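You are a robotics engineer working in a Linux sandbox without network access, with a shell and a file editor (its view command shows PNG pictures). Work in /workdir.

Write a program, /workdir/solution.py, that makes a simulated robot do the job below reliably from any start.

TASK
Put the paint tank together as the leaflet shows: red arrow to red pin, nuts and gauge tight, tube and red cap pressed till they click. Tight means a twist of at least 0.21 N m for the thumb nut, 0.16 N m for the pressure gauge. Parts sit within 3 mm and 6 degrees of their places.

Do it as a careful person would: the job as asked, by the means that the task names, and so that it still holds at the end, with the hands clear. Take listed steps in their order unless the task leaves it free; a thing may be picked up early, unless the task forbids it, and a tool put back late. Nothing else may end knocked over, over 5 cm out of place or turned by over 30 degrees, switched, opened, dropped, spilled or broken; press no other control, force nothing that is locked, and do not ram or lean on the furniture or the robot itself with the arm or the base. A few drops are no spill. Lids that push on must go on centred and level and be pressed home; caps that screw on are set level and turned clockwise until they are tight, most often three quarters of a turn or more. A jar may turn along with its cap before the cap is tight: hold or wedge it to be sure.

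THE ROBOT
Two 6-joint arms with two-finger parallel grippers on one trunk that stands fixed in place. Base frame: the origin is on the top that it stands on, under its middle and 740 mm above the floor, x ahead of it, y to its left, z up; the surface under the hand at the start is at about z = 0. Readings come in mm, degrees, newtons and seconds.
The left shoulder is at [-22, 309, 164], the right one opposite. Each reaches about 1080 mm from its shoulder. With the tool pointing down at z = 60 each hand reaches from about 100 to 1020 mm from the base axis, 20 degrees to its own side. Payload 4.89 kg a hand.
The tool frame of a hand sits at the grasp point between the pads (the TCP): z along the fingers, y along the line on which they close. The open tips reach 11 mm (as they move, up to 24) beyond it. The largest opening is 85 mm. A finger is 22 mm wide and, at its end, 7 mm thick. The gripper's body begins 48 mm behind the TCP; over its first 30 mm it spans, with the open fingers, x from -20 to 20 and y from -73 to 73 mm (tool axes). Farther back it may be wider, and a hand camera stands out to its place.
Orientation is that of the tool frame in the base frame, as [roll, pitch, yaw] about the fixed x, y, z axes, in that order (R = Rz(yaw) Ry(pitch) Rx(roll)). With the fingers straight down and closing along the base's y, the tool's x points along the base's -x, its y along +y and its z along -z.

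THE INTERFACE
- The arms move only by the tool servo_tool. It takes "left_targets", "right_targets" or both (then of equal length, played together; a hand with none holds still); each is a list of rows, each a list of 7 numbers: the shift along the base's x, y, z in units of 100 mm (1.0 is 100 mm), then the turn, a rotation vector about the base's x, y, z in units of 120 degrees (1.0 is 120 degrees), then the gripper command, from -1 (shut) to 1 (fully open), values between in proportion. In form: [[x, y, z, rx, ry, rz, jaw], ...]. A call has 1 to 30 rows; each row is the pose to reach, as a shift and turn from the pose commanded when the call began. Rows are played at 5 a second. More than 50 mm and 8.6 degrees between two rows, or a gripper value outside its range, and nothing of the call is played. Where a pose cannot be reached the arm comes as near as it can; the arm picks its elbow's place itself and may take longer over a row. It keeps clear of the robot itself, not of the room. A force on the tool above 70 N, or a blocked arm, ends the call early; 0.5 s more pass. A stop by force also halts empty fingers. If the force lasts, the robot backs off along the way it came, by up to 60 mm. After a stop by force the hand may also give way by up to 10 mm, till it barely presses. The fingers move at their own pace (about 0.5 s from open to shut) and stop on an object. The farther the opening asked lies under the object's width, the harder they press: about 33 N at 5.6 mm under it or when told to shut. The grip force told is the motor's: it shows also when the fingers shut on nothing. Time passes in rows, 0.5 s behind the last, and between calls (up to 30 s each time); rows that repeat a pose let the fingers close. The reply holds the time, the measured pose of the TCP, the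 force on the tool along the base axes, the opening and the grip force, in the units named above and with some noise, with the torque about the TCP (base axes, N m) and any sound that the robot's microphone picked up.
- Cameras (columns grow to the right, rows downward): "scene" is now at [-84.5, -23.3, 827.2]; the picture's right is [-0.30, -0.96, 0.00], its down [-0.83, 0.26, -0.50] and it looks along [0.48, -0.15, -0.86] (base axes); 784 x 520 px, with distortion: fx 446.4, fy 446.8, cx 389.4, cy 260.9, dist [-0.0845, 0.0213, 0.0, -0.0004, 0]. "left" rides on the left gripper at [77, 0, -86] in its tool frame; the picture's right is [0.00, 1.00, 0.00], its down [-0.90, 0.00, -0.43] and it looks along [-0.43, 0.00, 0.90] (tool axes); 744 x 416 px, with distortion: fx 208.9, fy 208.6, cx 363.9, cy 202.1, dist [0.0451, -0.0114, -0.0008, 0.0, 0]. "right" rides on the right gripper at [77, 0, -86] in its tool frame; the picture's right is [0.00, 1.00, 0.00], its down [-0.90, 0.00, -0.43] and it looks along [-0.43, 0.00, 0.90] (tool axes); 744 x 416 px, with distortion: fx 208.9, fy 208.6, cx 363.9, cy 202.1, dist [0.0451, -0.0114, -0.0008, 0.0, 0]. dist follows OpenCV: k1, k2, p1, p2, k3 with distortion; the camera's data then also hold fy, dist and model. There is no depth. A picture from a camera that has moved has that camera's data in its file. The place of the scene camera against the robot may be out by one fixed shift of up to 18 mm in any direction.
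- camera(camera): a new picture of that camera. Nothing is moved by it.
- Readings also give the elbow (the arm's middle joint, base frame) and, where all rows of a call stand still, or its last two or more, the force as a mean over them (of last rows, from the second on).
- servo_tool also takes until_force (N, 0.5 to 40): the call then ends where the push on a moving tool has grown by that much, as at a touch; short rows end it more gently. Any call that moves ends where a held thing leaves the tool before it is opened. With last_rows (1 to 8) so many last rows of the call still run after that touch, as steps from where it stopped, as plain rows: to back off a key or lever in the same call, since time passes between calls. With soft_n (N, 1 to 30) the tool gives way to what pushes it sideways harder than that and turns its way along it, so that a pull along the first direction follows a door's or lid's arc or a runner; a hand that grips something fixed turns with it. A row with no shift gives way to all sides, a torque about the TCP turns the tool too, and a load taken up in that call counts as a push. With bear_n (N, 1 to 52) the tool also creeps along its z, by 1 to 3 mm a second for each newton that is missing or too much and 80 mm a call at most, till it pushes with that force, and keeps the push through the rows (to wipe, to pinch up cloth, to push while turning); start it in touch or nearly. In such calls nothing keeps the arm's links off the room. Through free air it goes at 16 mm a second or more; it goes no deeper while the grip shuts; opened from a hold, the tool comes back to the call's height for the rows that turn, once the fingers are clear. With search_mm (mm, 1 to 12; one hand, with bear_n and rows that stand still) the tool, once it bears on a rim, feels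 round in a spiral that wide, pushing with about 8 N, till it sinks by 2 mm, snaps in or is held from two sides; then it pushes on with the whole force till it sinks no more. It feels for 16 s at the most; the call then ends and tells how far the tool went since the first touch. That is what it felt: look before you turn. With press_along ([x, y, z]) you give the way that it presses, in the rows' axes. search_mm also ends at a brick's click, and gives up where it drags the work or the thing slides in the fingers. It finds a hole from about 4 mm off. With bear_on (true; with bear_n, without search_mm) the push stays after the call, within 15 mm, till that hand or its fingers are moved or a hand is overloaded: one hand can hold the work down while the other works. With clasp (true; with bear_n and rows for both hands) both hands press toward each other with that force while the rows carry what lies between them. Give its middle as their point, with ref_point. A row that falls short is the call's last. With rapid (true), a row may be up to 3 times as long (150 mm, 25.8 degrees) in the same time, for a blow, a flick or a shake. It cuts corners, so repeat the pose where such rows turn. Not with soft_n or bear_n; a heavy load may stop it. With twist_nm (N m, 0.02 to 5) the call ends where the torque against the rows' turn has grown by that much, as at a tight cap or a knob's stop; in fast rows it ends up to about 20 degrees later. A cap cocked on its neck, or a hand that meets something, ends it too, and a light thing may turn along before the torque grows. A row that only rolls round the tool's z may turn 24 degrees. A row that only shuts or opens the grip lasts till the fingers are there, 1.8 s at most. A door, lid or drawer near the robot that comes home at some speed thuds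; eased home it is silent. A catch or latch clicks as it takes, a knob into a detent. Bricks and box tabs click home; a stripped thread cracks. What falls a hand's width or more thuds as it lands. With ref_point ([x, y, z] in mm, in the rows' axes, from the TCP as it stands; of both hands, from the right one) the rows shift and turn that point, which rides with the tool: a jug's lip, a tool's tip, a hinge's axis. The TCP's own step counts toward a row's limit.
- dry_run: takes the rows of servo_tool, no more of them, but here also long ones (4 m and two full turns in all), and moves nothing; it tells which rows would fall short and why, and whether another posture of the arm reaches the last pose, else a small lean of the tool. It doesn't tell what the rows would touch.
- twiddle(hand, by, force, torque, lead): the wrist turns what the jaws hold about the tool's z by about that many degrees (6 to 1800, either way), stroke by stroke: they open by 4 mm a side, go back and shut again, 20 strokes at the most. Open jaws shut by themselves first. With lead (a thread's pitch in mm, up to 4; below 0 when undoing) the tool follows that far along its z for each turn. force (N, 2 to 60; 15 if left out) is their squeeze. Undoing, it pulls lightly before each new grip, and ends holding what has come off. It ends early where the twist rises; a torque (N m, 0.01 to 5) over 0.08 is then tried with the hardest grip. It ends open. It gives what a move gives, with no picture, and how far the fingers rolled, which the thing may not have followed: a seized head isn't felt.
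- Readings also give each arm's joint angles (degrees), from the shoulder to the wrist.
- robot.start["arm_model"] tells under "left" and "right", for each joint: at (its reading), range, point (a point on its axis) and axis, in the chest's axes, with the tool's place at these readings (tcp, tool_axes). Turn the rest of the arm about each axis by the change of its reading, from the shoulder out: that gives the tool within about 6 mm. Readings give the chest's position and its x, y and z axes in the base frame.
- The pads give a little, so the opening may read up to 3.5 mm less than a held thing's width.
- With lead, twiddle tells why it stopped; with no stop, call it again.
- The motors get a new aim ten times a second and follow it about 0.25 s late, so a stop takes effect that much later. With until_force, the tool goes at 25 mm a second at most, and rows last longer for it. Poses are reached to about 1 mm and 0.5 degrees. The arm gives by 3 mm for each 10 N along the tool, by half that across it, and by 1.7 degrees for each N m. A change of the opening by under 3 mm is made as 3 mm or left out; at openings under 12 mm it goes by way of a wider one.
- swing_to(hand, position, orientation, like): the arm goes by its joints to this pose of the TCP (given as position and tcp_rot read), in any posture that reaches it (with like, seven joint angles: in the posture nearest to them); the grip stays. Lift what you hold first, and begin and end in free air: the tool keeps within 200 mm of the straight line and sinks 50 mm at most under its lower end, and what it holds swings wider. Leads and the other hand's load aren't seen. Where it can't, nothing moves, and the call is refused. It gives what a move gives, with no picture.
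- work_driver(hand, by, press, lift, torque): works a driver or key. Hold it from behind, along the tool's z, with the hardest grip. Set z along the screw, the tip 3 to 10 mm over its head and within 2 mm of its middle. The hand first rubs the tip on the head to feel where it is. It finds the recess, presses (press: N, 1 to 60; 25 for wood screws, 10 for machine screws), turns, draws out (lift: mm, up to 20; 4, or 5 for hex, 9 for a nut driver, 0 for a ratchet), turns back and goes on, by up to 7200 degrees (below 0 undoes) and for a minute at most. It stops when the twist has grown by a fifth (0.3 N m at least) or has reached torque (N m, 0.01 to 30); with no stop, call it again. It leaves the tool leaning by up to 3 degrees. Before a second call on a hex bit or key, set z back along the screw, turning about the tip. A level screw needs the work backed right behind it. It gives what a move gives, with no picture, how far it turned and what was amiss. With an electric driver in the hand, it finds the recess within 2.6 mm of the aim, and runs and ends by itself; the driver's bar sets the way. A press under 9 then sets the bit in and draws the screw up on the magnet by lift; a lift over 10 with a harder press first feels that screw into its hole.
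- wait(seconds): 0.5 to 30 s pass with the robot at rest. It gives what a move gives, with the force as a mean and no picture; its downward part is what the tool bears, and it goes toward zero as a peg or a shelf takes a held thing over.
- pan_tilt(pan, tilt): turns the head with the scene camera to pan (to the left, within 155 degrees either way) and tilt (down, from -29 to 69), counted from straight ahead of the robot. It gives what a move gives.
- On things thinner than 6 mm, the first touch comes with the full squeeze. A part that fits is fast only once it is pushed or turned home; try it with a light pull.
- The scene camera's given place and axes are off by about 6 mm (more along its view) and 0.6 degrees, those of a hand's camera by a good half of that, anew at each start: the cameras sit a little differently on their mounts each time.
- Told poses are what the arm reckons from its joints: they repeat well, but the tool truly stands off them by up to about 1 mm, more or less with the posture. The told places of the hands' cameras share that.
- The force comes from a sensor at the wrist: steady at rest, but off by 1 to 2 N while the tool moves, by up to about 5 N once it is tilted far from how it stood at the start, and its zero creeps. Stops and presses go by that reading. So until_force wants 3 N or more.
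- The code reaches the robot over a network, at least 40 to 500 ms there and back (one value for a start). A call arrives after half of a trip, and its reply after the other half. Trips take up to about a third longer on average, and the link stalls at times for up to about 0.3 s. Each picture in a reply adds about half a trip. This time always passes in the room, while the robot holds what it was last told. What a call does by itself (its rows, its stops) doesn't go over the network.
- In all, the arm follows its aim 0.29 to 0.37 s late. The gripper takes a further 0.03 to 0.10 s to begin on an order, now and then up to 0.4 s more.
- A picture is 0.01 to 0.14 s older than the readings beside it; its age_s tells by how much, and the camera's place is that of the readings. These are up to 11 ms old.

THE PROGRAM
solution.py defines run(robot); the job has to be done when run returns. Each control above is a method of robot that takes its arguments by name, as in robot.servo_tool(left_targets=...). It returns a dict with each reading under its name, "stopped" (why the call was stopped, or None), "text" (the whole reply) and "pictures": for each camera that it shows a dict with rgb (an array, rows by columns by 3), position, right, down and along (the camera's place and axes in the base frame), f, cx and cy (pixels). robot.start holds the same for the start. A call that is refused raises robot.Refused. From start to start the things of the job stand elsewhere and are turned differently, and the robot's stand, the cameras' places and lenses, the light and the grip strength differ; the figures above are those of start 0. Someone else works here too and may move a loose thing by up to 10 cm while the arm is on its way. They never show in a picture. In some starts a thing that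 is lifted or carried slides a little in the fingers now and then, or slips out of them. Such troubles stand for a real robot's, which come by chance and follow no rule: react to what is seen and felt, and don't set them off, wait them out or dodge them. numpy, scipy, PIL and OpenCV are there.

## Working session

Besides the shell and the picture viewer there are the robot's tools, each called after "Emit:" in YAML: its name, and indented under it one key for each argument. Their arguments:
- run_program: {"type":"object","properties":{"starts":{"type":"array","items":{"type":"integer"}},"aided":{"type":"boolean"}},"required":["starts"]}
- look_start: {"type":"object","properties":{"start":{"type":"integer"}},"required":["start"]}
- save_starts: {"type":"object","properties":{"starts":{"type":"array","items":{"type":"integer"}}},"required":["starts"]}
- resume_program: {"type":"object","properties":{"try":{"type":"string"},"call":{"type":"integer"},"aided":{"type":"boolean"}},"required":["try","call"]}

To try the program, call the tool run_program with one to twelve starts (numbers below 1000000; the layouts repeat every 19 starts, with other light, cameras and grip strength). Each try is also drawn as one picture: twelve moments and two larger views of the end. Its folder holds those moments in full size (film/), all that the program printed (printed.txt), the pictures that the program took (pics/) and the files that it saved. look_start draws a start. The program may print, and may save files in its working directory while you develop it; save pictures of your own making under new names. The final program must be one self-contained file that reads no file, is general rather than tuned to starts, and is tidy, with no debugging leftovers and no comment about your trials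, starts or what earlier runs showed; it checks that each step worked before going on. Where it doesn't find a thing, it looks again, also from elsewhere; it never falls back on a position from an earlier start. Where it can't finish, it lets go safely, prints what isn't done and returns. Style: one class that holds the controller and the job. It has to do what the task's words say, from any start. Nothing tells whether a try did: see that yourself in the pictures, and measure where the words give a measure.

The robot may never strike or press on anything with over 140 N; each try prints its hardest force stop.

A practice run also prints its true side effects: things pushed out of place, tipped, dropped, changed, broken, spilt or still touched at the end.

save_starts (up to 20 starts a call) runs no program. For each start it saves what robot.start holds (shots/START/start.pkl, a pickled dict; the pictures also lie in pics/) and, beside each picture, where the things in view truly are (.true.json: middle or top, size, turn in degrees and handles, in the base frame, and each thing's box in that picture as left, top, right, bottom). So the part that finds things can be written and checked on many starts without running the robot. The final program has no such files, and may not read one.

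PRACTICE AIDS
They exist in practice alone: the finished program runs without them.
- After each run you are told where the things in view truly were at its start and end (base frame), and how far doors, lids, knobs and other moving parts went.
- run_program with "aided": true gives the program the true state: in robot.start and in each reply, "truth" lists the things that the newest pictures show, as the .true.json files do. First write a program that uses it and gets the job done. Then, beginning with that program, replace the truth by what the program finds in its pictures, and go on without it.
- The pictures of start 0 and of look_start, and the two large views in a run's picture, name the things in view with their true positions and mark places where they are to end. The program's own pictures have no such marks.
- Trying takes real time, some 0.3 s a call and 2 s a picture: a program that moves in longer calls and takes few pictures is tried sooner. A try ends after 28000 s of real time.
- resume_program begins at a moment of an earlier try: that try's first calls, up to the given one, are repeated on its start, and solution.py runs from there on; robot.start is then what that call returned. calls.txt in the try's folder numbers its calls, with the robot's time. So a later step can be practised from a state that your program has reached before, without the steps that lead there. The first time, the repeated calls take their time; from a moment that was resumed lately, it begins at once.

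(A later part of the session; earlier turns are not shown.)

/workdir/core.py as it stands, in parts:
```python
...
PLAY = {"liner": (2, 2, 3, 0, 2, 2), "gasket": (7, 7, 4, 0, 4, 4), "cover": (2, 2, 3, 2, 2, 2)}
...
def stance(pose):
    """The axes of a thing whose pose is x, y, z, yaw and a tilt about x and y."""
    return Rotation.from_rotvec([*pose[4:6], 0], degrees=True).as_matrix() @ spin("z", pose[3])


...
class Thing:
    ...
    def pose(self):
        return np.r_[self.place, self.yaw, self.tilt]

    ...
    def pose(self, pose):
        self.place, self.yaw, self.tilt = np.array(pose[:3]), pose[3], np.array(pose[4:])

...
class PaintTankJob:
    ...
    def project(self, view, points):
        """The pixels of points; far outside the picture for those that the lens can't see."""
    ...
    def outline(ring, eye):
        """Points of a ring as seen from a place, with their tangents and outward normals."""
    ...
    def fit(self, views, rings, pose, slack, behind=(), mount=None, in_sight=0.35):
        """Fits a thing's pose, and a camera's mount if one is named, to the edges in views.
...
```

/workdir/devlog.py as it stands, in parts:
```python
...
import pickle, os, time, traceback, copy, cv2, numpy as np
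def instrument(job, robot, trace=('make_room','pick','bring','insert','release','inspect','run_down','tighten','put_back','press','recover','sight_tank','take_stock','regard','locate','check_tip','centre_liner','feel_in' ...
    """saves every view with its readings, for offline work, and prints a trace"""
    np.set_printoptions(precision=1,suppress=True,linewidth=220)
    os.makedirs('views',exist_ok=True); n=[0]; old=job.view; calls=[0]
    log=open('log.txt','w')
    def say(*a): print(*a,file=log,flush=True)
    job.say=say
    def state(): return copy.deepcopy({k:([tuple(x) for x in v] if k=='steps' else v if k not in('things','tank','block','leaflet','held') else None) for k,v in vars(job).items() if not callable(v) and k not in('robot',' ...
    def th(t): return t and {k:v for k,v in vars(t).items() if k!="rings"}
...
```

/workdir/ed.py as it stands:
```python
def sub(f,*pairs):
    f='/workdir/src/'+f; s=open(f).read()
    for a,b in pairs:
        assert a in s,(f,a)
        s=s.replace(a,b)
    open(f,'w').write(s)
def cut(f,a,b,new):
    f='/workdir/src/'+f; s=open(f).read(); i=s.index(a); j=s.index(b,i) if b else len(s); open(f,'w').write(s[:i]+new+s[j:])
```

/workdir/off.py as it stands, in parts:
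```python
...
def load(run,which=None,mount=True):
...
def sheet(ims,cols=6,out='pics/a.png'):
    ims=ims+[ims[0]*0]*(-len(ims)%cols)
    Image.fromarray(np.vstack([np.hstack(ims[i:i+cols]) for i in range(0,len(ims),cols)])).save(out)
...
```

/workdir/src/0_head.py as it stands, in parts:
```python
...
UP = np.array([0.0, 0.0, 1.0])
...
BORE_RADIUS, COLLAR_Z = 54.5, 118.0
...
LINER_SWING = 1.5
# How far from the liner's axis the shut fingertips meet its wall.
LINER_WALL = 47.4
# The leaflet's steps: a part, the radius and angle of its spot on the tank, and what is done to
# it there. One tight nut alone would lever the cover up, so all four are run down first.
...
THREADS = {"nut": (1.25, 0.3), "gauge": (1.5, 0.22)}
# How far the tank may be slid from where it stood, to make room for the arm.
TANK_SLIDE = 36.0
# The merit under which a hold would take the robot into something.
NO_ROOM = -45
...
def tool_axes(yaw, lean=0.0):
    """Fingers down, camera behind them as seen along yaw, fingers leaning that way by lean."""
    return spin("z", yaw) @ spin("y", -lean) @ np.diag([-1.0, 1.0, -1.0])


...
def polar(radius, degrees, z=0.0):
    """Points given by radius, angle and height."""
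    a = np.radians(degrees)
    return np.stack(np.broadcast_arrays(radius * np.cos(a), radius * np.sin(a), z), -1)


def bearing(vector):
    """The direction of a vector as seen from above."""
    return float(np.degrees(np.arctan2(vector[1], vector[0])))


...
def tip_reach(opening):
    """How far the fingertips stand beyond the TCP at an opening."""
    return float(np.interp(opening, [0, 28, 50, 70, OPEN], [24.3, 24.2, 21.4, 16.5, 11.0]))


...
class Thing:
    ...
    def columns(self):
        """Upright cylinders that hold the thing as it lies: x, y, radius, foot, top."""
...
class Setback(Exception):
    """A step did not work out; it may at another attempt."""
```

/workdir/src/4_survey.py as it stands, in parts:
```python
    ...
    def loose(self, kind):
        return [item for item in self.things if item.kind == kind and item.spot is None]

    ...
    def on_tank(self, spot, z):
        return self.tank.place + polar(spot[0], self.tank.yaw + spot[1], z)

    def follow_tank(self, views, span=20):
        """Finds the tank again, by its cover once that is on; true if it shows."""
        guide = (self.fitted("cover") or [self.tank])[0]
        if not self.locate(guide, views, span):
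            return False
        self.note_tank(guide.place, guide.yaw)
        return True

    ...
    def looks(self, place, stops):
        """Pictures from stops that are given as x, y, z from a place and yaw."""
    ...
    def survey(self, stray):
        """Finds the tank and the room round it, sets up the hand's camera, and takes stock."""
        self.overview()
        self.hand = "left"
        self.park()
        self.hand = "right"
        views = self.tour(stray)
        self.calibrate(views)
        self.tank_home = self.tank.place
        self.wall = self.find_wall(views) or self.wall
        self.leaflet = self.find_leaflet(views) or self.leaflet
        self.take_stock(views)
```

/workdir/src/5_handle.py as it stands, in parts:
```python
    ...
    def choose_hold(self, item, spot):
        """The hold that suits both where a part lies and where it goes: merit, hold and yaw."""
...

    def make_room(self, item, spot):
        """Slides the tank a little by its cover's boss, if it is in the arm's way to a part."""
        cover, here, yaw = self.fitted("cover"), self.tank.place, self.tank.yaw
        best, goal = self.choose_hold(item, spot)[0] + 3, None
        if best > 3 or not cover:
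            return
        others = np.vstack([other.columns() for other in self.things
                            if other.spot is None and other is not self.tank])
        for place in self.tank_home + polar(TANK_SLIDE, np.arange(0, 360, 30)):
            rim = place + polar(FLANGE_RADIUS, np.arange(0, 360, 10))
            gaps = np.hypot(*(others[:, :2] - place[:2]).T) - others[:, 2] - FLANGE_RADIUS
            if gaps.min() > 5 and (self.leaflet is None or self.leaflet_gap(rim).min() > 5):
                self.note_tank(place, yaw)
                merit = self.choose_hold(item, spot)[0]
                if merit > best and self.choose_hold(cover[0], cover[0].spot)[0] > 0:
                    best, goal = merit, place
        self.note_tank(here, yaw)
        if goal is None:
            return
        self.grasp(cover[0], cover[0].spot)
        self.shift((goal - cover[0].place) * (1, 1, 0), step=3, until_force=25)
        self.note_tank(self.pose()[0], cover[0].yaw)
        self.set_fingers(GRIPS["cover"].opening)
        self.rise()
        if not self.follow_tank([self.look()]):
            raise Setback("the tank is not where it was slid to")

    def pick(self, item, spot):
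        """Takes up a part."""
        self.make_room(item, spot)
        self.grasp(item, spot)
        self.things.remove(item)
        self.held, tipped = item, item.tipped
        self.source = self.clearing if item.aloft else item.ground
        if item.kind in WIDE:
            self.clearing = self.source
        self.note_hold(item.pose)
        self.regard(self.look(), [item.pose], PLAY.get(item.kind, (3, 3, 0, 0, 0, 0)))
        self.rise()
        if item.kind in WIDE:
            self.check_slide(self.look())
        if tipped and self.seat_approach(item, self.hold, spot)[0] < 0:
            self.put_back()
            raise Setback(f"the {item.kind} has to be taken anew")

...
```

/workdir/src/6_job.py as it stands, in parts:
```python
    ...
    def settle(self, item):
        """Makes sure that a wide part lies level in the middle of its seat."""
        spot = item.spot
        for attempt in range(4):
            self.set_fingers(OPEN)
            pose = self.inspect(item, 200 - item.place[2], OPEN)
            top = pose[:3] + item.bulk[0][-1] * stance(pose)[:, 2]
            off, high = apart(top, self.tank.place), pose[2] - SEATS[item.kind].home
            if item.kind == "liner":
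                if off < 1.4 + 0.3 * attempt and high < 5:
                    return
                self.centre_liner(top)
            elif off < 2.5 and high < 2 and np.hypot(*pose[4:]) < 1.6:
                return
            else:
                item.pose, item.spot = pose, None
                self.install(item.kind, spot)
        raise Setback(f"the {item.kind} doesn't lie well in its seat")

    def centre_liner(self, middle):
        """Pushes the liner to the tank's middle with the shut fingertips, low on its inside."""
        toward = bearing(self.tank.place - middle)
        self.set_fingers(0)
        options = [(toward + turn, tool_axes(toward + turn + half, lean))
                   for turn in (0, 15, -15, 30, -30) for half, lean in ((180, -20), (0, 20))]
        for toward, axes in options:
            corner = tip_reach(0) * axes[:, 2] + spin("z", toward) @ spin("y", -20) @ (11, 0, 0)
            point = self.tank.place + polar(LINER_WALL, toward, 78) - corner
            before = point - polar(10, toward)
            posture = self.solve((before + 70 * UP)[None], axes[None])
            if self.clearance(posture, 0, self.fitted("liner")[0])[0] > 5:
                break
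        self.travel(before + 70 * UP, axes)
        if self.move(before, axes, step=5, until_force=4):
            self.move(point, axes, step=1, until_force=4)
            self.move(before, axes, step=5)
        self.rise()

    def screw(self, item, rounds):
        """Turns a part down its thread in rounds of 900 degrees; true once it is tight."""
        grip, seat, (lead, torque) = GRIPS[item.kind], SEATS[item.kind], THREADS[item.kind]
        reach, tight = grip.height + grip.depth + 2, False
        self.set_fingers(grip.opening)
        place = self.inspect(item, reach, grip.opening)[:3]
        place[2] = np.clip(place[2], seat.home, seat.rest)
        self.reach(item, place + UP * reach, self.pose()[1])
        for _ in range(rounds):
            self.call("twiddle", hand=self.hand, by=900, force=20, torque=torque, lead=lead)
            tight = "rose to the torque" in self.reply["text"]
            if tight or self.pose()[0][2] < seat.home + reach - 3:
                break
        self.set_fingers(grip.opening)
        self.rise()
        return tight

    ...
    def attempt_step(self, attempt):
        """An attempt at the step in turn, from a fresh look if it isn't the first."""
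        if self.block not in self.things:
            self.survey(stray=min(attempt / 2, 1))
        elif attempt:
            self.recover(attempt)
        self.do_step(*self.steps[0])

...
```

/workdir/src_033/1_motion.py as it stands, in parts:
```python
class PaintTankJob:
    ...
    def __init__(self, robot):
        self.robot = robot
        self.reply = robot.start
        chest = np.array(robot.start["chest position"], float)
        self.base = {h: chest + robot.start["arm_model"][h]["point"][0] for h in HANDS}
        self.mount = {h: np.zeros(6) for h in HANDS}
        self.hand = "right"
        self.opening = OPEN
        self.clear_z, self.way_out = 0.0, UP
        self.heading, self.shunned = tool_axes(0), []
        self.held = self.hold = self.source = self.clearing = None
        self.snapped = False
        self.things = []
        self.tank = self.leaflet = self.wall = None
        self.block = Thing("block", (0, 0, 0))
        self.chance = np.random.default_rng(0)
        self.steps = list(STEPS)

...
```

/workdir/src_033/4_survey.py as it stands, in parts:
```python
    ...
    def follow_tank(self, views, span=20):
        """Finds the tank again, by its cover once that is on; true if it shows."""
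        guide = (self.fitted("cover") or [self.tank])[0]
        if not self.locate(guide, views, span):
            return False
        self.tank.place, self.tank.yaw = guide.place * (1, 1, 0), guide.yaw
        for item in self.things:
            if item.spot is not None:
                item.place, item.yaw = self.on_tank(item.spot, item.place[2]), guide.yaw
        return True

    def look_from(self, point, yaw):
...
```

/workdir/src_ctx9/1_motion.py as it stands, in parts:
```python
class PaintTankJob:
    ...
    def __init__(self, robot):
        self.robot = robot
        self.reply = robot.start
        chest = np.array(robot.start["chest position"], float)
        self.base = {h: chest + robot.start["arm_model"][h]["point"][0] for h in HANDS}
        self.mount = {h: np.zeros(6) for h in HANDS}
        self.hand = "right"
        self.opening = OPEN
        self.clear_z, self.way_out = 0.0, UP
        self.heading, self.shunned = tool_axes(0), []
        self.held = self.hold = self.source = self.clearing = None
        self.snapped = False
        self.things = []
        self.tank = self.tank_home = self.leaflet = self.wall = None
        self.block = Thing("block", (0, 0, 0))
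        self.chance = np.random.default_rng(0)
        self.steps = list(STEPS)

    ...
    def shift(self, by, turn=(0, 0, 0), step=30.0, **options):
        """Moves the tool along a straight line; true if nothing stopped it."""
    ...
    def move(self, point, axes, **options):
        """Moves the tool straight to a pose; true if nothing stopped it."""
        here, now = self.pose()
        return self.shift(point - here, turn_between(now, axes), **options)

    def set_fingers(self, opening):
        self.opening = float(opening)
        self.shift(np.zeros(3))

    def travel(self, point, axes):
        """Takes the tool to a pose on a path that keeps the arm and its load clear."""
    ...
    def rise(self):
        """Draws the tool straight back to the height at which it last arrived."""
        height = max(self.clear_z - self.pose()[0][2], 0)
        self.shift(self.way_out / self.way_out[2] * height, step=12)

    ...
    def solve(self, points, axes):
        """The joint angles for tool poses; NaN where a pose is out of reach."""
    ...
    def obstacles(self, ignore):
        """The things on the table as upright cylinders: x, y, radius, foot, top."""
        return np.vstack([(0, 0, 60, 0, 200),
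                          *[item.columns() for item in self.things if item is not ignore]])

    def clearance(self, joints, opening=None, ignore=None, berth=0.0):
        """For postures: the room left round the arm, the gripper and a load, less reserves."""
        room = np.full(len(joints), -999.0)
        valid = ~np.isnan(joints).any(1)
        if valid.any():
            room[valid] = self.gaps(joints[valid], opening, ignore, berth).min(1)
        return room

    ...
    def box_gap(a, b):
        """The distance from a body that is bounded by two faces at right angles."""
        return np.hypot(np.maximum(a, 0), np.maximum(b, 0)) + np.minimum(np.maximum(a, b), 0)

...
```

```bash
cd /workdir; for r in 70 23; do echo == $r; awk '/^PUSH/{on=1} /^pick/{on=0} on' runs/041_start$r/log.txt | grep -v "locate" | sed -E "s/ +view [0-9]+ call [0-9]+ \[[^]]*\]/   /; s/\('b nut'[^)]*\),? ?//g" | cut -c1-180 | awk '!/^ +\[/ || $0!=p {print} {p=$0}' ; done
```

```text
== 70
PUSH rim 15
   room -17.0173003303816 [ 222.9 -372.8  118.4]
      call 30 servo_tool 65.8 [234.1, -379.6, 206.0] F [-0.2, 0.5, -0.6] w 50.0 ["right hand out of reach, approached as far as the arm can: row 8 (row 8: the arm would meet the ro
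   !! the arm fell short of its pose
PUSH in 195
   room 18.323813288179167 [ 300.3 -352.    93.1]
   after True [13.3  4.5  0.7] [-0.1 -0.4  0. ] [ 286.2 -356.4   95.6]
    [('liner', [447.0, -539.0], 0.0, -89.0, 0), (' tank', [322.0, -346.0], 0.0, -90.0, 0)]
   after True [16.3  6.   4.8] [-0.1 -0.3 -0. ] [ 269.2 -361.3   96.7]
    [('liner', [447.0, -539.0], 0.0, -89.0, 0), (' tank', [305.0, -350.0], 0.0, -89.0, 0)]
   tank [ 303.4 -350.     0. ] -179.17346938255037
PUSH in 15
   room 18.323813288179096 [ 329.9 -342.9   93.1]
      call 54 servo_tool 111.3 [329.4, -343.0, 110.8] F [0.7, -0.5, -1.1] w 0.0 ["right hand out of reach, approached as far as the arm can: row 12 (row 12: the arm would meet the 
   after True [-15.9  -3.3   3. ] [-0.1  0.3 -0. ] [ 345.  -338.5  111.6]
    [('liner', [447.0, -539.0], 0.0, -89.0, 0), (' tank', [310.0, -349.0], 0.0, -89.0, 0)]
   after True [-14.9  -4.2   9. ] [ 0.   0.1 -0. ] [ 364.3 -333.8  113.7]
    [('liner', [447.0, -539.0], 0.0, -89.0, 0), (' tank', [328.0, -348.0], -5.0, -87.0, 9)]
    [('liner', [447.0, -539.0], 0.0, -89.0, 0), (' tank', [319.0, -347.0], 0.0, -88.0, 0)]
   tank [ 318.2 -347.6    0. ] -178.4964141584344
PUSH rim 195
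   room 37.9827852758046 [ 422.  -319.8  118.4]
   after True [14.4  2.5 -1.1] [-0.1 -0.1  0.1] [ 408.2 -324.   119.7]
    [('liner', [447.0, -539.0], 0.0, -89.0, 0), (' tank', [314.0, -348.0], 0.0, -89.0, 0)]
   after True [10.7  3.1 -3.2] [-0.  -0.1 -0. ] [ 388.7 -329.2  118.7]
    [('liner', [447.0, -539.0], 0.0, -89.0, 0), (' tank', [294.0, -353.0], 0.0, -89.0, 0)]
   tank [ 293.2 -353.3    0. ] -179.13643643928353
PUSH rim 15
   room -414.63506997966283 [ 188.9 -380.9  118.4]
   !! no clear path for the arm
PUSH rim 195
   room 37.19784351253417 [ 396.6 -325.2  118.4]
   after True [15.3  2.3 -3.1] [ 0.  -0.2  0.2] [ 382.  -330.1  119.4]
    [('cover', [287.0, -355.0], 120.0, -90.0, 0), (' tank', [288.0, -355.0], 0.0, -90.0, 0)]
   after True [19.2  5.3 -0.2] [ 0.  -0.2 -0.1] [ 365.2 -334.7  120.6]
    [('cover', [270.0, -358.0], 120.0, -91.0, 1), (' tank', [271.0, -358.0], 0.0, -90.0, 1)]
    [('cover', [271.0, -358.0], 120.0, -91.0, 0), (' tank', [272.0, -358.0], 0.0, -90.0, 0)]
   tank [ 269.9 -357.8    0. ] -180.5203768521981
PUSH rim -15
   room -116.43108075007405 [ 166.1 -329.9  118.4]
      call 231 servo_tool 430.7 [183.0, -332.9, 257.6] F [-0.5, 0.1, -0.2] w 50.4 ["right hand out of reach, approached as far as the arm can: row 11 (row 11: the arm would meet th
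   !! the arm fell short of its pose
      call 232 servo_tool 431.9 [182.8, -332.8, 258.1] F [-0.4, 0.0, -0.5] w 62.3 ['the right upper arm leant on something, up to 14 N']
      call 233 servo_tool 432.9 [182.8, -332.8, 258.1] F [-0.3, 0.2, -0.3] w 62.3 ['the right upper arm leant on something, up to 14 N']
PUSH rim 165
      call 234 servo_tool 434.1 [182.7, -332.7, 257.7] F [-0.6, 0.1, -0.3] w 50.4 ['the right upper arm leant on something, up to 14 N']
   room 23.8475516442857 [ 373.8 -385.6  118.4]
      call 235 servo_tool 437.0 [374.8, -385.5, 188.8] F [-0.6, 0.8, -0.2] w 50.4 ['the right upper arm leant on something, up to 21 N']
      call 236 servo_tool 439.9 [374.7, -385.5, 146.6] F [-0.3, 0.2, 0.9] w 50.4 ['stopped in row 11 (right hand): TOUCH']
    [('cover', [280.0, -364.0], 120.0, -87.0, 0), (' tank', [278.0, -364.0], 0.0, -87.0, 0)]
   tank [ 278.2 -363.8    0. ] -177.3001179555534
== 23
PUSH rim 15
   room -37.39220342668932 [ 223.9 -173.2  118.4]
      call 30 servo_tool 67.8 [244.2, -177.5, 198.8] F [-0.2, 0.3, 0.1] w 50.0 ['the right forearm leant on something, up to 47 N', 'stopped in row 10 (right hand): the arm was blo
   !! the arm was stopped: stopped in row 10 (right hand): the arm was blocked (forearm on something outside); the commanded pose is now the measured one
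      call 31 servo_tool 69.0 [244.4, -177.7, 198.8] F [0.3, 0.4, 0.3] w 61.9 ['the right forearm leant on something, up to 44 N']
      call 32 servo_tool 70.0 [244.4, -177.7, 198.8] F [0.3, 0.6, 0.0] w 61.9 ['the right forearm leant on something, up to 10 N']
PUSH in 195
      call 33 servo_tool 71.4 [244.5, -177.8, 198.7] F [0.3, 0.4, 0.2] w 0.0 ['the right forearm leant on something, up to 10 N']
   room 18.323813288179196 [ 301.3 -152.4   93.1]
      call 34 servo_tool 72.9 [301.8, -152.8, 162.4] F [-0.2, 0.4, 0.0] w 0.0 ['the right forearm leant on something, up to 6 N']
   after True [16.4  3.6  1.3] [ 0.  -0.2 -0. ] [ 287.5 -156.    95.7]
    [('liner', [433.0, -350.0], 0.0, -67.0, 0), (' tank', [323.0, -146.0], 0.0, -90.0, 0)]
   after True [15.4  3.3  4.5] [ 0.  -0.1 -0.1] [ 269.3 -160.4   97. ]
    [('liner', [433.0, -350.0], 0.0, -67.0, 0), (' tank', [304.0, -150.0], 0.0, -90.0, 0)]
   tank [ 304.2 -150.2    0. ] -179.61080490773668
PUSH in 15
   room 3.5660761062200095 [ 330.6 -143.2   93.1]
   after True [-17.6  -1.3   4.2] [-0.2  0.2 -0.1] [ 343.9 -139.1   93.1]
    [('liner', [433.0, -350.0], 0.0, -67.0, 0), (' tank', [309.0, -149.0], 0.0, -89.0, 0)]
   after True [-19.1  -4.8  10.2] [-0.1  0.1 -0.1] [ 363.  -134.5   94.2]
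    [('liner', [433.0, -350.0], 0.0, -67.0, 0), (' tank', [328.0, -146.0], 0.0, -88.0, 0)]
   tank [ 327.4 -146.     0. ] -178.27919734958755
PUSH rim 195
   room 38.14970113834638 [ 431.3 -118.2  118.4]
   after True [15.6  3.8  0.2] [-0.  -0.1  0.1] [ 417.5 -122.2  120.1]
    [('liner', [433.0, -350.0], 0.0, -67.0, 0), (' tank', [323.0, -147.0], 0.0, -88.0, 1)]
   after True [13.5  4.1 -1.5] [-0.1 -0.1  0. ] [ 398.2 -127.   119.3]
    [('liner', [433.0, -350.0], 0.0, -67.0, 0), (' tank', [303.0, -151.0], 0.0, -89.0, 0)]
    [('liner', [433.0, -350.0], 0.0, -67.0, 0), (' tank', [304.0, -151.0], 0.0, -89.0, 0)]
   tank [ 303.5 -151.9    0. ] -178.63778876358708
PUSH rim 15
   room -55.07439556813904 [ 199.2 -181.1  118.4]
      call 335 servo_tool 597.9 [251.8, -165.2, 220.9] F [0.0, 0.2, 0.1] w 50.4 ['the right forearm leant on something, up to 30 N', 'stopped in row 8 (right hand): the arm was blo
   !! the arm was stopped: stopped in row 8 (right hand): the arm was blocked (forearm on something outside); the commanded pose is now the measured one
      call 336 servo_tool 599.1 [251.8, -165.3, 220.8] F [-0.2, 0.3, 0.3] w 62.4 ['the right forearm leant on something, up to 13 N']
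      call 337 servo_tool 600.2 [251.8, -165.3, 220.9] F [0.0, 0.2, 0.5] w 62.4 ['the right forearm leant on something, up to 5 N']
PUSH rim 195
      call 338 servo_tool 601.4 [251.8, -165.4, 220.6] F [0.0, 0.0, 0.2] w 50.4 ['the right forearm leant on something, up to 6 N']
   room 38.018113817929375 [ 406.9 -125.5  118.4]
      call 339 servo_tool 603.8 [406.9, -125.7, 188.7] F [-0.7, 0.0, 0.6] w 50.4 ['the right forearm leant on something, up to 6 N']
   after True [14.5  3.1 -2.2] [ 0.1 -0.1 -0. ] [ 392.5 -128.9  119.3]
    [('cover', [297.0, -154.0], 120.0, -88.0, 0), (' tank', [298.0, -153.0], 0.0, -89.0, 0)]
   after True [13.7  3.  -3.6] [ 0.  -0.1 -0. ] [ 374.2 -133.8  118.9]
    [('cover', [279.0, -158.0], 120.0, -89.0, 0), (' tank', [279.0, -158.0], 0.0, -89.0, 0)]
   tank [ 278.7 -158.6    0. ] -178.53115850091817
PUSH rim -15
   room -65.16346110472728 [ 174.8 -130.8  118.4]
      call 357 servo_tool 633.5 [256.6, -103.6, 285.0] F [-0.4, -0.1, 0.5] w 50.4 ['the right forearm leant on something, up to 45 N', 'stopped in row 9 (right hand): the arm was b
   !! the arm was stopped: stopped in row 9 (right hand): the arm was blocked; the commanded pose is now the measured one
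PUSH rim 165
   room 35.886163178995176 [ 382.6 -186.5  118.4]
   after True [17.1  0.  -1.6] [ 0.  -0.1 -0.5] [ 368.3 -182.8  119. ]
    [('cover', [273.0, -157.0], 120.0, -88.0, 0), (' tank', [273.0, -157.0], 0.0, -88.0, 0)]
   after True [18.8 -2.6  0.3] [ 0.  -0.2 -0.3] [ 351.2 -178.   120.1]
    [('cover', [255.0, -154.0], 120.0, -87.0, 1), (' tank', [256.0, -154.0], 0.0, -87.0, 1)]
    [('cover', [257.0, -154.0], 120.0, -87.0, 0), (' tank', [257.0, -154.0], 0.0, -87.0, 0)]
   tank [ 256.3 -154.5    0. ] -176.60802028496505
```

```bash
cd /workdir; cat fake.py
```

```text
"""kinematic stand-in: runs the job's planning on true layouts, no vision"""
from off import *
import time,sys
names={'tank':'paint tank','liner':'liner','gasket':'gasket','cover':'cover','nut':'nut','gauge':'gauge','tube':'tube','cap':'cap','block':'block'}
class Fake(PaintTankJob):
    def put(s,p,R):
        q=s.solve(p[None],R[None])[0]; h=s.hand
        if np.isnan(q).any(): s.notes.append('IK'); q=s.posture()
        s.reply[h+'_position']=p; s.reply[h+'_tcp_rot']=Rotation.from_matrix(R).as_euler('xyz',degrees=True); s.reply[h+'_joint angles']=np.insert(q,2,0)
    def play(s,shifts,turns,**o):
        p,R=s.pose(); s.rows+=len(shifts)+4
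        for a,b in zip(shifts,turns): s.put(p+a,Rotation.from_rotvec(b,degrees=True).as_matrix()@R)
        s.reply[s.hand+'_grip_width']=GRIPS[s.held.kind].width if s.held else s.opening
        return True
    def grips(s,item): return True
    def call(s,c,**k): s.reply['text']='rose to the torque'; s.snapped=True
    def look(s,c=None): s.snapped=True; p,R=s.pose(); return NS(origin=p+R@(77,0,-86),light=None)
    def locate(s,item,v,span): return True
    def measure(s,item,v,g,sl): return np.array(g[0],float) if item is s.held else np.r_[g[0][:2],SEATS[item.kind].home,g[0][3:]]
    def take_stock(s,v): pass
    def follow_tank(s,v,span=20): return True
    def sample(s,im,px): return np.zeros(px.shape[:-1])
    def project(s,v,p): return p[...,:2]
    def search(s,*a): return []
    def feel_in(s,seat): return True
def world(n,moved=None):
    J=Fake(NS(start=pickle.load(open(f'shots/{n}/start.pkl','rb')),Refused=Exception)); T=truth(n); J.notes=[]; J.rows=0
    if n==13: T.append(dict(name='cap',centre=[111,-614,10],foot_top_z=[0,20],yaw=0))
    J.things=[Thing(k,(*t['centre'][:2],t['foot_top_z'][0]),t['yaw']-90) for k in names for t in T if names[k] in t['name'] and 'scrap' not in t['name']]
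    J.tank=J.things[0]; J.wall=J.tank.place[1]-411; J.block=J.things[-1]; J.tank_home=J.tank.place; J.place_block()
    l=[t for t in T if t['name']=='leaflet' and t['centre'][1]<150][0]; J.leaflet=Thing('leaflet',np.r_[l['centre'][:2],0]-polar(96.5,l['yaw']+90),l['yaw']+90)
    J.hand='left'; J.put(J.base['left']*(1,1,0)+(330,0,450),tool_axes(0)); J.hand='right'
    return J
def one(n,J=None):
    J=J or world(n); t0=time.time(); line='%2d'%n
    v=J.tour(); line+=' views %d'%len(v)
    ch=J.choose_hold; last={}
    pk=J.grasp
    def pick(item,spot,*a):
        last['p']=item.place.copy(); last['m']=ch(item,spot)[0]
        if item.spot is not None: J.notes.append('slide before %s'%J.steps[0].kind)
        return pk(item,spot,*a)
    J.grasp=pick
    while J.steps:
        k,spot,fin=J.steps[0]
        try:
            J.do_step(k,spot,fin)
            if (k,fin)!=("nut","tighten"): line+=' %s %.0f/%+.0f'%(k[:3],last['m'],np.degrees(np.arcsin(-J.hold[1][2,0])))+('!%s'%last['p'][:2].astype(int) if last['m']<2 else '')
        except Setback as e:
            import traceback
            line+=' <<%s %s m%.0f %s: %s>>'%(k,last['p'][:2].astype(int),last['m'],[f.name for f in traceback.extract_tb(e.__traceback__)][2:-2],e)
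            it=J.held or next((t for t in J.loose(k) if apart(t.place,last['p'])<1),None)
            if it:
                if J.held: J.things.append(it); J.held=None
                it.spot,it.pose=spot,np.r_[J.on_tank(spot,SEATS[k].home),J.tank.yaw,0,0]
            J.put(J.tank.place+(45,0,330),tool_axes(0))
        J.steps.pop(0)
    try: J.park()
    except Setback as e: line+=' park!'
    return line+' tank %s'%(J.tank.place-J.tank_home).round()[:2]+' %s rows %d cpu %.0f'%(set(J.notes) or '',J.rows,time.time()-t0)
if __name__=='__main__':
    from multiprocessing import Pool
    with Pool(2) as p:
        for l in p.imap(one,[int(a) for a in sys.argv[1:]] or range(19)): print(l,flush=True)
```

```bash
cd /workdir && python - <<'EOF'
from ed import *
cut('5_handle.py','    def make_room(self','    def pick(self','')
sub('5_handle.py',('        self.make_room(item, spot)\n',''))
cut('6_job.py','    def centre_liner(self','    def screw(self','''    def push_inside(self, toward, stroke, **options):
        """Pushes with the shut fingertips from low inside the tank, about toward a direction."""
        self.set_fingers(0)
        ways = toward + np.repeat([0, 15, -15, 30, -30], 2)
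        axes = np.array([tool_axes(way + half, lean)
                         for way, (half, lean) in zip(ways, 5 * ((180, -20), (0, 20)))])
        corners = tip_reach(0) * axes[:, :, 2] + polar(10.3, ways, 3.8)
        points = self.tank.place + polar(PUSH_START, ways, 75) - corners
        room = np.minimum(self.clearance(self.solve(points + 73 * UP, axes), 0),
                          self.clearance(self.solve(points, axes), 0, self.tank))
        best = np.argmax(np.minimum(room, 5))
        self.travel(points[best] + 73 * UP, axes[best])
        if self.move(points[best], axes[best], step=5, until_force=4):
            self.shift(polar(stroke, ways[best]), **options)
            self.shift(polar(-10, ways[best]), step=5)
        self.rise()

    def hardship(self):
        """How much merit the holds lack, all told, if each waiting part is taken in its turn."""
        things, self.things, lack = self.things, list(self.things), 0.0
        for kind, spot, _ in self.steps:
            for item in self.loose(kind)[:1]:
                lack -= min(self.choose_hold(item, spot)[0], 0)
                self.things.remove(item)
        self.things = things
        return lack

    def make_room(self):
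        """Tows the empty tank a little way from the arm, if it bars the arm's way to the parts."""
        here, least, best = self.tank.place, self.hardship() - 4, None
        others = self.obstacles(self.tank)
        for way in bearing(here - self.base[self.hand]) + np.array([0, -25, 25, -50, 50]):
            self.tank.place = here + polar(TOW, way)
            gaps = [self.box_gap(np.hypot(*(others[:, :2] - (x, y)).T) - others[:, 2] - radius,
                                 foot - others[:, 4]) for x, y, radius, foot, _ in self.tank.columns()]
            lack = self.hardship() if least > 0 and np.min(gaps) > 4 else np.inf
            if lack < least:
                least, best = lack - 2, way
        self.tank.place = here
        if best is not None:
            self.push_inside(best, BORE_RADIUS - PUSH_START + TOW + GIVE, step=3, until_force=35)
            self.tank.place = here + polar(TOW, best)
            if not self.follow_tank(self.looks(self.tank.place, [(45, 0, 260, 0)]), 50):
                raise Setback("the tank is not to be seen")

''')
sub('6_job.py',('self.centre_liner(top)','''self.push_inside(bearing(self.tank.place - top), LINER_WALL - PUSH_START,
                                 step=1, until_force=4)'''),
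('''            self.survey(stray=min(attempt / 2, 1))
''','''            self.survey(stray=min(attempt / 2, 1))
            self.make_room()
'''))
sub('4_survey.py',('        self.tank_home = self.tank.place\n',''))
sub('1_motion.py' ,) if False else None
import glob
for f in ('0_head.py','1_motion.py'):
    s=open('src/'+f).read()
    s=s.replace('self.tank = self.tank_home = self.leaflet','self.tank = self.leaflet')
    s=s.replace('''        """The things on the table as upright cylinders: x, y, radius, foot, top."""
        return np.vstack([(0, 0, 60, 0, 200),
                          *[item.columns() for item in self.things if item is not ignore]])
''','''        """The things on the table as upright cylinders: x, y, radius, foot, top.

        To ignore the tank is to ignore what is fitted to it, too.
        """
        things = [item for item in self.things
                  if ignore is not item and (ignore is not self.tank or item.spot is None)]
        return np.vstack([(0, 0, 60, 0, 200), *[item.columns() for item in things]])
''')
    s=s.replace('''# How far from the liner's axis the shut fingertips meet its wall.
LINER_WALL = 47.4
''','''# How far from the tank's axis a push from inside begins, and where it meets the centred liner.
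PUSH_START, LINER_WALL = 37.0, 47.3
''')
    s=s.replace('''# How far the tank may be slid from where it stood, to make room for the arm.
TANK_SLIDE = 36.0
''','''# How far the tank may be towed to make room for the arm, and how far the hand gives meanwhile.
TOW, GIVE = 36.0, 5.0
''')
    open('src/'+f,'w').write(s)
s=open('fake.py').read()
s=s.replace("    ch=J.choose_hold; last={}","    line+=' lack %.0f'%J.hardship(); J.make_room(); line+='>%.0f'%J.hardship()\n    ch=J.choose_hold; last={}")
open('fake.py','w').write(s)
s=open('devlog.py').read()
s=s.replace("'centre_liner'","'push_inside'")
open('devlog.py','w').write(s)
EOF
./mk.sh tail_quick.py && python smoke.py; awk 'length>100' src/*.py; grep -n "note_tank\|tank_home\|TANK_SLIDE" src/*.py; OMP_NUM_THREADS=1 timeout 570 python fake.py 2>&1 | tail -30
```

```text
smoke ok
                                 foot - others[:, 4]) for x, y, radius, foot, _ in self.tank.columns()]
src/4_survey.py:122:        self.note_tank(guide.place, guide.yaw)
src/4_survey.py:125:    def note_tank(self, place, yaw):
 0 views 8 lack 0>0 lin 7/-0 gas 7/-0 cov 7/+0 nut 6/-10 nut 7/+0 nut 7/-0 nut 6/-0 gau 5/-15 tub 3/+25 cap 5/-30 tank [0. 0.]  rows 1926 cpu 27
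 1 views 8 lack 0>0 lin 7/-0 gas 7/-0 cov 7/-0 nut 6/+5 nut 6/-0 nut 5/+10 nut 5/+15 gau 4/-25 tub 3/+30 cap 4/-30 tank [0. 0.]  rows 1964 cpu 42
 2 views 8 lack 0>0 lin 6/-0 gas 7/+0 cov 7/-0 nut 7/-0 nut 6/+0 nut 5/+5 nut 5/+5 gau 6/+5 tub 5/-15 cap 4/-30 tank [0. 0.]  rows 1925 cpu 27
 3 views 8 lack 0>0 lin 7/-0 gas 7/-0 cov 7/-0 nut 6/-10 nut 7/-0 nut 7/+0 nut 6/+0 gau 5/-15 tub 3/+25 cap 6/-10 tank [0. 0.]  rows 1939 cpu 26
 4 views 8 lack 19>19 lin 7/-0 gas 6/-15 cov 7/-0 nut 6/-10 nut 6/-0 nut 6/-0 nut 6/-0 gau 5/-20 tub 3/+25 cap -19/+30![ 428 -538] tank [0. 0.]  rows 1948 cpu 63
 5 views 8 lack 0>0 lin 6/+0 gas 2/-60![ 103 -569] cov 7/+0 nut 7/-0 nut 7/-0 nut 7/-0 nut 6/-0 gau 4/-30 tub 5/-10 cap 6/-5 tank [0. 0.]  rows 1910 cpu 34
 6 views 8 lack 0>0 lin 6/+0 gas 4/-40 cov 7/-0 nut 6/-10 nut 7/-0 nut 6/-10 nut 5/-30 gau 4/-35 tub 6/+5 cap 5/+5 tank [0. 0.]  rows 1926 cpu 35
 7 views 8 lack 0>0 lin 7/-0 gas 6/-10 cov 7/-0 nut 6/-10 nut 7/-0 nut 7/+0 nut 6/-0 gau 5/-20 tub 4/+20 cap 6/-10 tank [0. 0.]  rows 1887 cpu 26
 8 views 8 lack 0>0 lin 6/+0 gas 3/-50 cov 7/-0 nut 7/-0 nut 7/-0 nut 6/-5 nut 6/+5 gau 6/-5 tub 6/+0 cap 7/-0 tank [0. 0.]  rows 1843 cpu 32
 9 views 8 lack 0>0 lin 7/-0 gas 7/-0 cov 7/-0 nut 6/-10 nut 6/-0 nut 6/+0 nut 6/+5 gau 5/-15 tub 4/+20 cap 4/-40 tank [0. 0.]  rows 1940 cpu 29
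10 views 8 lack 0>0 lin 7/-0 gas 6/-10 cov 7/+0 nut 6/-10 nut 6/+0 nut 6/-5 nut 6/-15 gau 4/-25 tub 3/+25 cap 4/-40 tank [0. 0.]  rows 1964 cpu 30
11 views 8 lack 0>0 lin 6/+0 gas 5/-30 cov 7/+0 nut 6/-10 nut 6/+5 nut 5/-25 nut 5/-30 gau 6/-0 tub 6/+0 cap 5/-25 tank [0. 0.]  rows 1864 cpu 33
12 views 8 lack 0>0 lin 7/+0 gas 6/-10 cov 7/-0 nut 6/-10 nut 7/-0 nut 7/-0 nut 7/-5 gau 4/-30 tub 3/+25 cap 4/-40 tank [0. 0.]  rows 1903 cpu 30
13 views 8 lack 13>0 lin 7/+0 gas 7/+0 cov 7/-0 nut 7/-0 nut 7/+0 nut 6/-0 nut 3/-50 gau 6/+5 tub 6/-0 cap 3/-50 tank [35. 10.]  rows 2025 cpu 36
14 views 8 lack 0>0 lin 6/-0 gas 5/-30 cov 7/+0 nut 7/-0 nut 7/+0 nut 6/-10 nut -0/-65![ 193 -379] gau 4/-30 tub 6/-10 cap 6/-0 tank [0. 0.]  rows 1888 cpu 38
15 views 8 lack 3>3 lin 6/+0 gas 5/-25 cov 7/-0 nut 6/-15 nut 5/-25 nut 5/+10 nut -6/-65![ 202 -482] gau 4/-25 tub 6/+5 cap 5/-10 tank [0. 0.]  rows 1984 cpu 43
16 views 8 lack 16>16 lin 7/+0 gas 6/-15 cov 7/-0 nut 6/-10 nut 6/-0 nut 6/+5 nut 5/-15 gau 5/-20 tub 4/+20 cap -16/-25![ 632 -478] tank [0. 0.]  rows 1956 cpu 66
17 views 8 lack 0>0 lin 7/+0 gas 7/-0 cov 7/-0 nut 6/-10 nut 7/+0 nut 7/-0 nut 6/-0 gau 5/-20 tub 4/+20 cap 5/-25 tank [0. 0.]  rows 1908 cpu 24
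18 views 8 lack 0>0 lin 7/-0 gas 6/-5 cov 7/-0 nut 6/-10 nut 7/-0 nut 6/-0 nut 6/-5 gau 5/-15 tub 5/-15 cap 4/-35 tank [0. 0.]  rows 1930 cpu 30
```

```bash
cd /workdir && python - <<'EOF'
from ed import *
sub('4_survey.py',('''        self.note_tank(guide.place, guide.yaw)
        return True

    def note_tank(self, place, yaw):
        """Notes where the tank stands, and with it all that is fitted to it."""
        self.tank.place, self.tank.yaw = place * (1, 1, 0), yaw
        for item in self.things:
            if item.spot is not None:
                item.place, item.yaw = self.on_tank(item.spot, item.place[2]), yaw
''','''        self.tank.place, self.tank.yaw = guide.place * (1, 1, 0), guide.yaw
        for item in self.things:
            if item.spot is not None:
                item.place, item.yaw = self.on_tank(item.spot, item.place[2]), self.tank.yaw
        return True
'''))
sub('6_job.py',('''        others = self.obstacles(self.tank)
''','''        x, y, radii, _, tops = self.obstacles(self.tank).T
'''),
('''            gaps = [self.box_gap(np.hypot(*(others[:, :2] - (x, y)).T) - others[:, 2] - radius,
                                 foot - others[:, 4]) for x, y, radius, foot, _ in self.tank.columns()]
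''','''            gaps = [self.box_gap(np.hypot(x - cx, y - cy) - radii - radius, foot - tops)
                    for cx, cy, radius, foot, _ in self.tank.columns()]
'''))
EOF
./mk.sh tail_quick.py; for r in 70 72; do grep -n -B4 -A1 "is not where it was'\|no cover" runs/039_start$r/log.txt | grep -v "recover\|tank at" | cut -c1-220; done; grep -n -A1 "seek_aloft" runs/039_start*/log.txt | grep "aloft " | grep -v seek_
```

```text
85-pick ['gasket', (0, 0)] call 152 t 287
87-      view 40 call 156 ['pick', 'grasp'] [('asket', [407.0, -367.0], 12.0, 111.0, 64), (' tank', [328.0, -345.0], 0.0, -90.0, 0)]
88-   locate gasket False [ 401.7 -366.    98.1] 0.0
89:   !! pick Setback('the gasket is not where it was')
--
149-pick ['cover', (0, 0)] call 256 t 493
151-      view 66 call 260 ['pick', 'grasp'] [('cover', [318.0, -309.0], 120.0, -75.0, 9), (' tank', [328.0, -345.0], 0.0, -90.0, 0)]
152-   locate cover False [ 310.8 -302.7  139.8] -167.0
153:   !! pick Setback('the cover is not where it was')
107-pick ['gasket', (0, 0)] call 184 t 362
109-      view 48 call 188 ['pick', 'grasp'] [('asket', [328.0, -447.0], 111.0, -141.0, 3), (' tank', [328.0, -445.0], 0.0, -90.0, 0)]
110-   locate gasket False [ 327.5 -447.4  114.9] 180.2
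111:   !! pick Setback('the gasket is not where it was')
--
127-pick ['gasket', (0, 0)] call 220 t 435
129-      view 58 call 224 ['pick', 'grasp'] [('asket', [328.0, -447.0], 111.0, -141.0, 3), (' tank', [328.0, -445.0], 0.0, -90.0, 0)]
130-   locate gasket False [ 327.4 -447.4  114.9] 180.2
131:   !! pick Setback('the gasket is not where it was')
--
147-pick ['gasket', (0, 0)] call 257 t 510
149-      view 68 call 261 ['pick', 'grasp'] [('asket', [328.0, -447.0], 111.0, -141.0, 3), (' tank', [328.0, -445.0], 0.0, -90.0, 0)]
150-   locate gasket False [ 327.7 -447.5  114.6] 179.9
151:   !! pick Setback('the gasket is not where it was')
runs/039_start21/log.txt-61-   aloft True [ 453.8 -214.7   56.9    0.   -12.8   54.1]
runs/039_start21/log.txt-125-   aloft True [ 323.9 -204.7  139.4  170.8    9.2    0.1]
runs/039_start22/log.txt-75-   aloft True [ 319.5 -241.7   66.6    0.    72.9   -6.8]
runs/039_start22/log.txt-143-   aloft True [ 324.1 -120.8  136.4 -160.2    9.9    0. ]
runs/039_start70/log.txt-61-   aloft True [ 414.2 -303.9   85.8    0.   -22.5   47. ]
runs/039_start70/log.txt-84-   aloft True [ 401.7 -366.    98.1    0.    17.6   61. ]
runs/039_start70/log.txt-102-   aloft True [ 401.7 -366.    97.9    0.    17.7   61. ]
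runs/039_start70/log.txt-148-   aloft True [ 310.8 -302.7  139.8 -167.     9.1   -0. ]
runs/039_start70/log.txt-165-   aloft True [ 316.7 -306.1  139.2 -164.8    9.3   -0. ]
runs/039_start72/log.txt-63-   aloft True [ 416.4 -396.5   83.9    0.   -24.5   43.4]
runs/039_start72/log.txt-86-   aloft True [ 406.7 -476.9   88.7    0.    22.5   57.3]
runs/039_start72/log.txt-210-   aloft False [ 401.  -786.5    0.   -15.8    0.     0. ]
runs/039_start72/log.txt-228-   aloft True [ 327.2 -423.4  135.9 -161.     9.6    0.1]
```

```bash
cd /workdir && python - <<'EOF'
from off import *
ims=[]
for run,n in (('70',40),('70',66),('72',48),('72',58)):
    J,V=load('runs/039_start'+run,[n]); v=V[0]
    it=[t for t in J.things if t.kind in('gasket','cover') and t.spot is None and t.place[2]>20][0]
    im=v.rgb.copy()
    for r in it.rings:
        P=J.project(v,it.place+J.outline(r,(v.origin-it.place)@stance(it.pose))[0]@stance(it.pose).T)
        for u in P: cv2.circle(im,tuple(np.round(u).astype(int).tolist()),1,(0,255,0),-1)
    behind=[o for o in J.things if o is not it]
    print(run,n,it.pose.round(1),[ (p.round(1),round(s,2)) for p,s in [J.fit([v],it.rings,it.pose,PLAY[it.kind],behind)]])
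    ims.append(im)
sheet(ims,2)
EOF
sed -n 96,112p runs/039_start72/log.txt | cut -c1-200;  sed -n 160,175p runs/039_start72/log.txt | cut -c1-200
```

```text
70 40 [ 401.7 -366.    98.1    0.    17.6   61. ] [(array([ 402. , -366.4,   98.3,    0. ,   17.8,   61.2]), np.float64(0.54))]
70 66 [ 310.8 -302.7  139.8 -167.     9.1   -0. ] [(array([ 313.6, -304.3,  138.1, -169.3,    6.9,   -3.7]), np.float64(0.36))]
72 48 [ 3.275e+02 -4.474e+02  1.149e+02  1.802e+02  2.800e+00 -3.000e-01] [(array([ 328.1, -438.3,  133.3,  180.2,    6.8,    7.4]), np.float64(0.51))]
72 58 [ 3.274e+02 -4.474e+02  1.149e+02  1.802e+02  2.200e+00 -1.000e-01] [(array([ 315.8, -404.9,  201. ,  180.2,   24.9,  -12. ]), np.float64(0.36))]
      view 45 call 173 ['bring', 'sight_tank'] [('asket', [368.0, -568.0], 248.0, -142.0, 0), (' tank', [328.0, -445.0], 0.0, -90.0, 0)]
   regard [ 367.2 -567.5  248.1] -> [-0.8 -0.   0.3  0.  -0.2  0.2]
   locate tank True [ 327.5 -446.8    0. ] -181.2
insert [(0, 0)] call 174 t 347
      view 46 call 176 ['install', 'insert'] [('asket', [328.0, -446.0], 165.0, -142.0, 0), (' tank', [328.0, -445.0], 0.0, -90.0, 0)]
   regard [ 327.  -446.3  165.8] -> [ 0.2  0.2  0.   0.  -0.1 -0. ]
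   foot [ 327.3 -447.4  118.5  -84.1   -0.3    0. ] [-0.7  0.4 -0.5]
inspect ['gasket', 85.0] call 181 t 358
      view 47 call 184 ['settle', 'inspect'] [('asket', [328.0, -447.0], 111.0, -141.0, 3), (' tank', [328.0, -445.0], 0.0, -90.0, 0)]
   locate tank True [ 327.3 -445.1    0. ] 180.2
   inspect [ 327.5 -447.4  114.9  180.2    2.8   -0.3] off [ 0.1 -2.3]
pick ['gasket', (0, 0)] call 184 t 362
   tank at [ 327.3 -445.1    0. ] 180.2
      view 48 call 188 ['pick', 'grasp'] [('asket', [328.0, -447.0], 111.0, -141.0, 3), (' tank', [328.0, -445.0], 0.0, -90.0, 0)]
   locate gasket False [ 327.5 -447.4  114.9] 180.2
   !! pick Setback('the gasket is not where it was')
recover [3] call 188 t 375
      view 76 call 289 ['looks', 'look_from'] [('asket', [328.0, -447.0], 111.0, -141.0, 3), (' tank', [328.0, -445.0], 0.0, -90.0, 0)]
take_stock [] call 289 t 565
   [('tank', 327, -445), ('liner', 327, -445), ('gasket', 327, -445), ('cover', 378, -203), ('tube', 434, -796), ('gauge', 367, -777), ('nut', 453, -482), ('nut', 201, -483), ('nut', 176, -302), ('nut
inspect ['gasket', 85.0] call 290 t 577
      view 77 call 293 ['settle', 'inspect'] [('asket', [328.0, -447.0], 111.0, -141.0, 3), (' tank', [328.0, -445.0], 0.0, -90.0, 0)]
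   locate tank True [ 327.4 -445.1    0. ] 180.3
   inspect [ 327.6 -447.6  114.6  180.3    2.5   -0.3] off [ 0.2 -2.5]
pick ['gasket', (0, 0)] call 293 t 580
   tank at [ 327.4 -445.1    0. ] 180.3
      view 78 call 297 ['pick', 'grasp'] [('asket', [328.0, -447.0], 111.0, -141.0, 3), (' tank', [328.0, -445.0], 0.0, -90.0, 0)]
   locate gasket True [ 327.7 -447.1  116.1] 180.3
      view 79 call 302 ['install', 'pick'] [('asket', [328.0, -446.0], 111.0, -141.0, 3), (' tank', [328.0, -445.0], 0.0, -90.0, 0)]
   regard [ 327.6 -447.2  116.1] -> [0. 0. 0. 0. 0. 0.]
      view 80 call 305 ['install', 'pick'] [('asket', [328.0, -446.0], 155.0, -141.0, 3), (' tank', [328.0, -445.0], 0.0, -90.0, 0)]
   regard [ 327.2 -447.2  161.1] -> [-0.4  2.  -0.1  0.  -0.4  0.6]
   hold lean -34 w 9.9 [ -7.1 -14.2 123.8  80.6 107.  -34. ]
```

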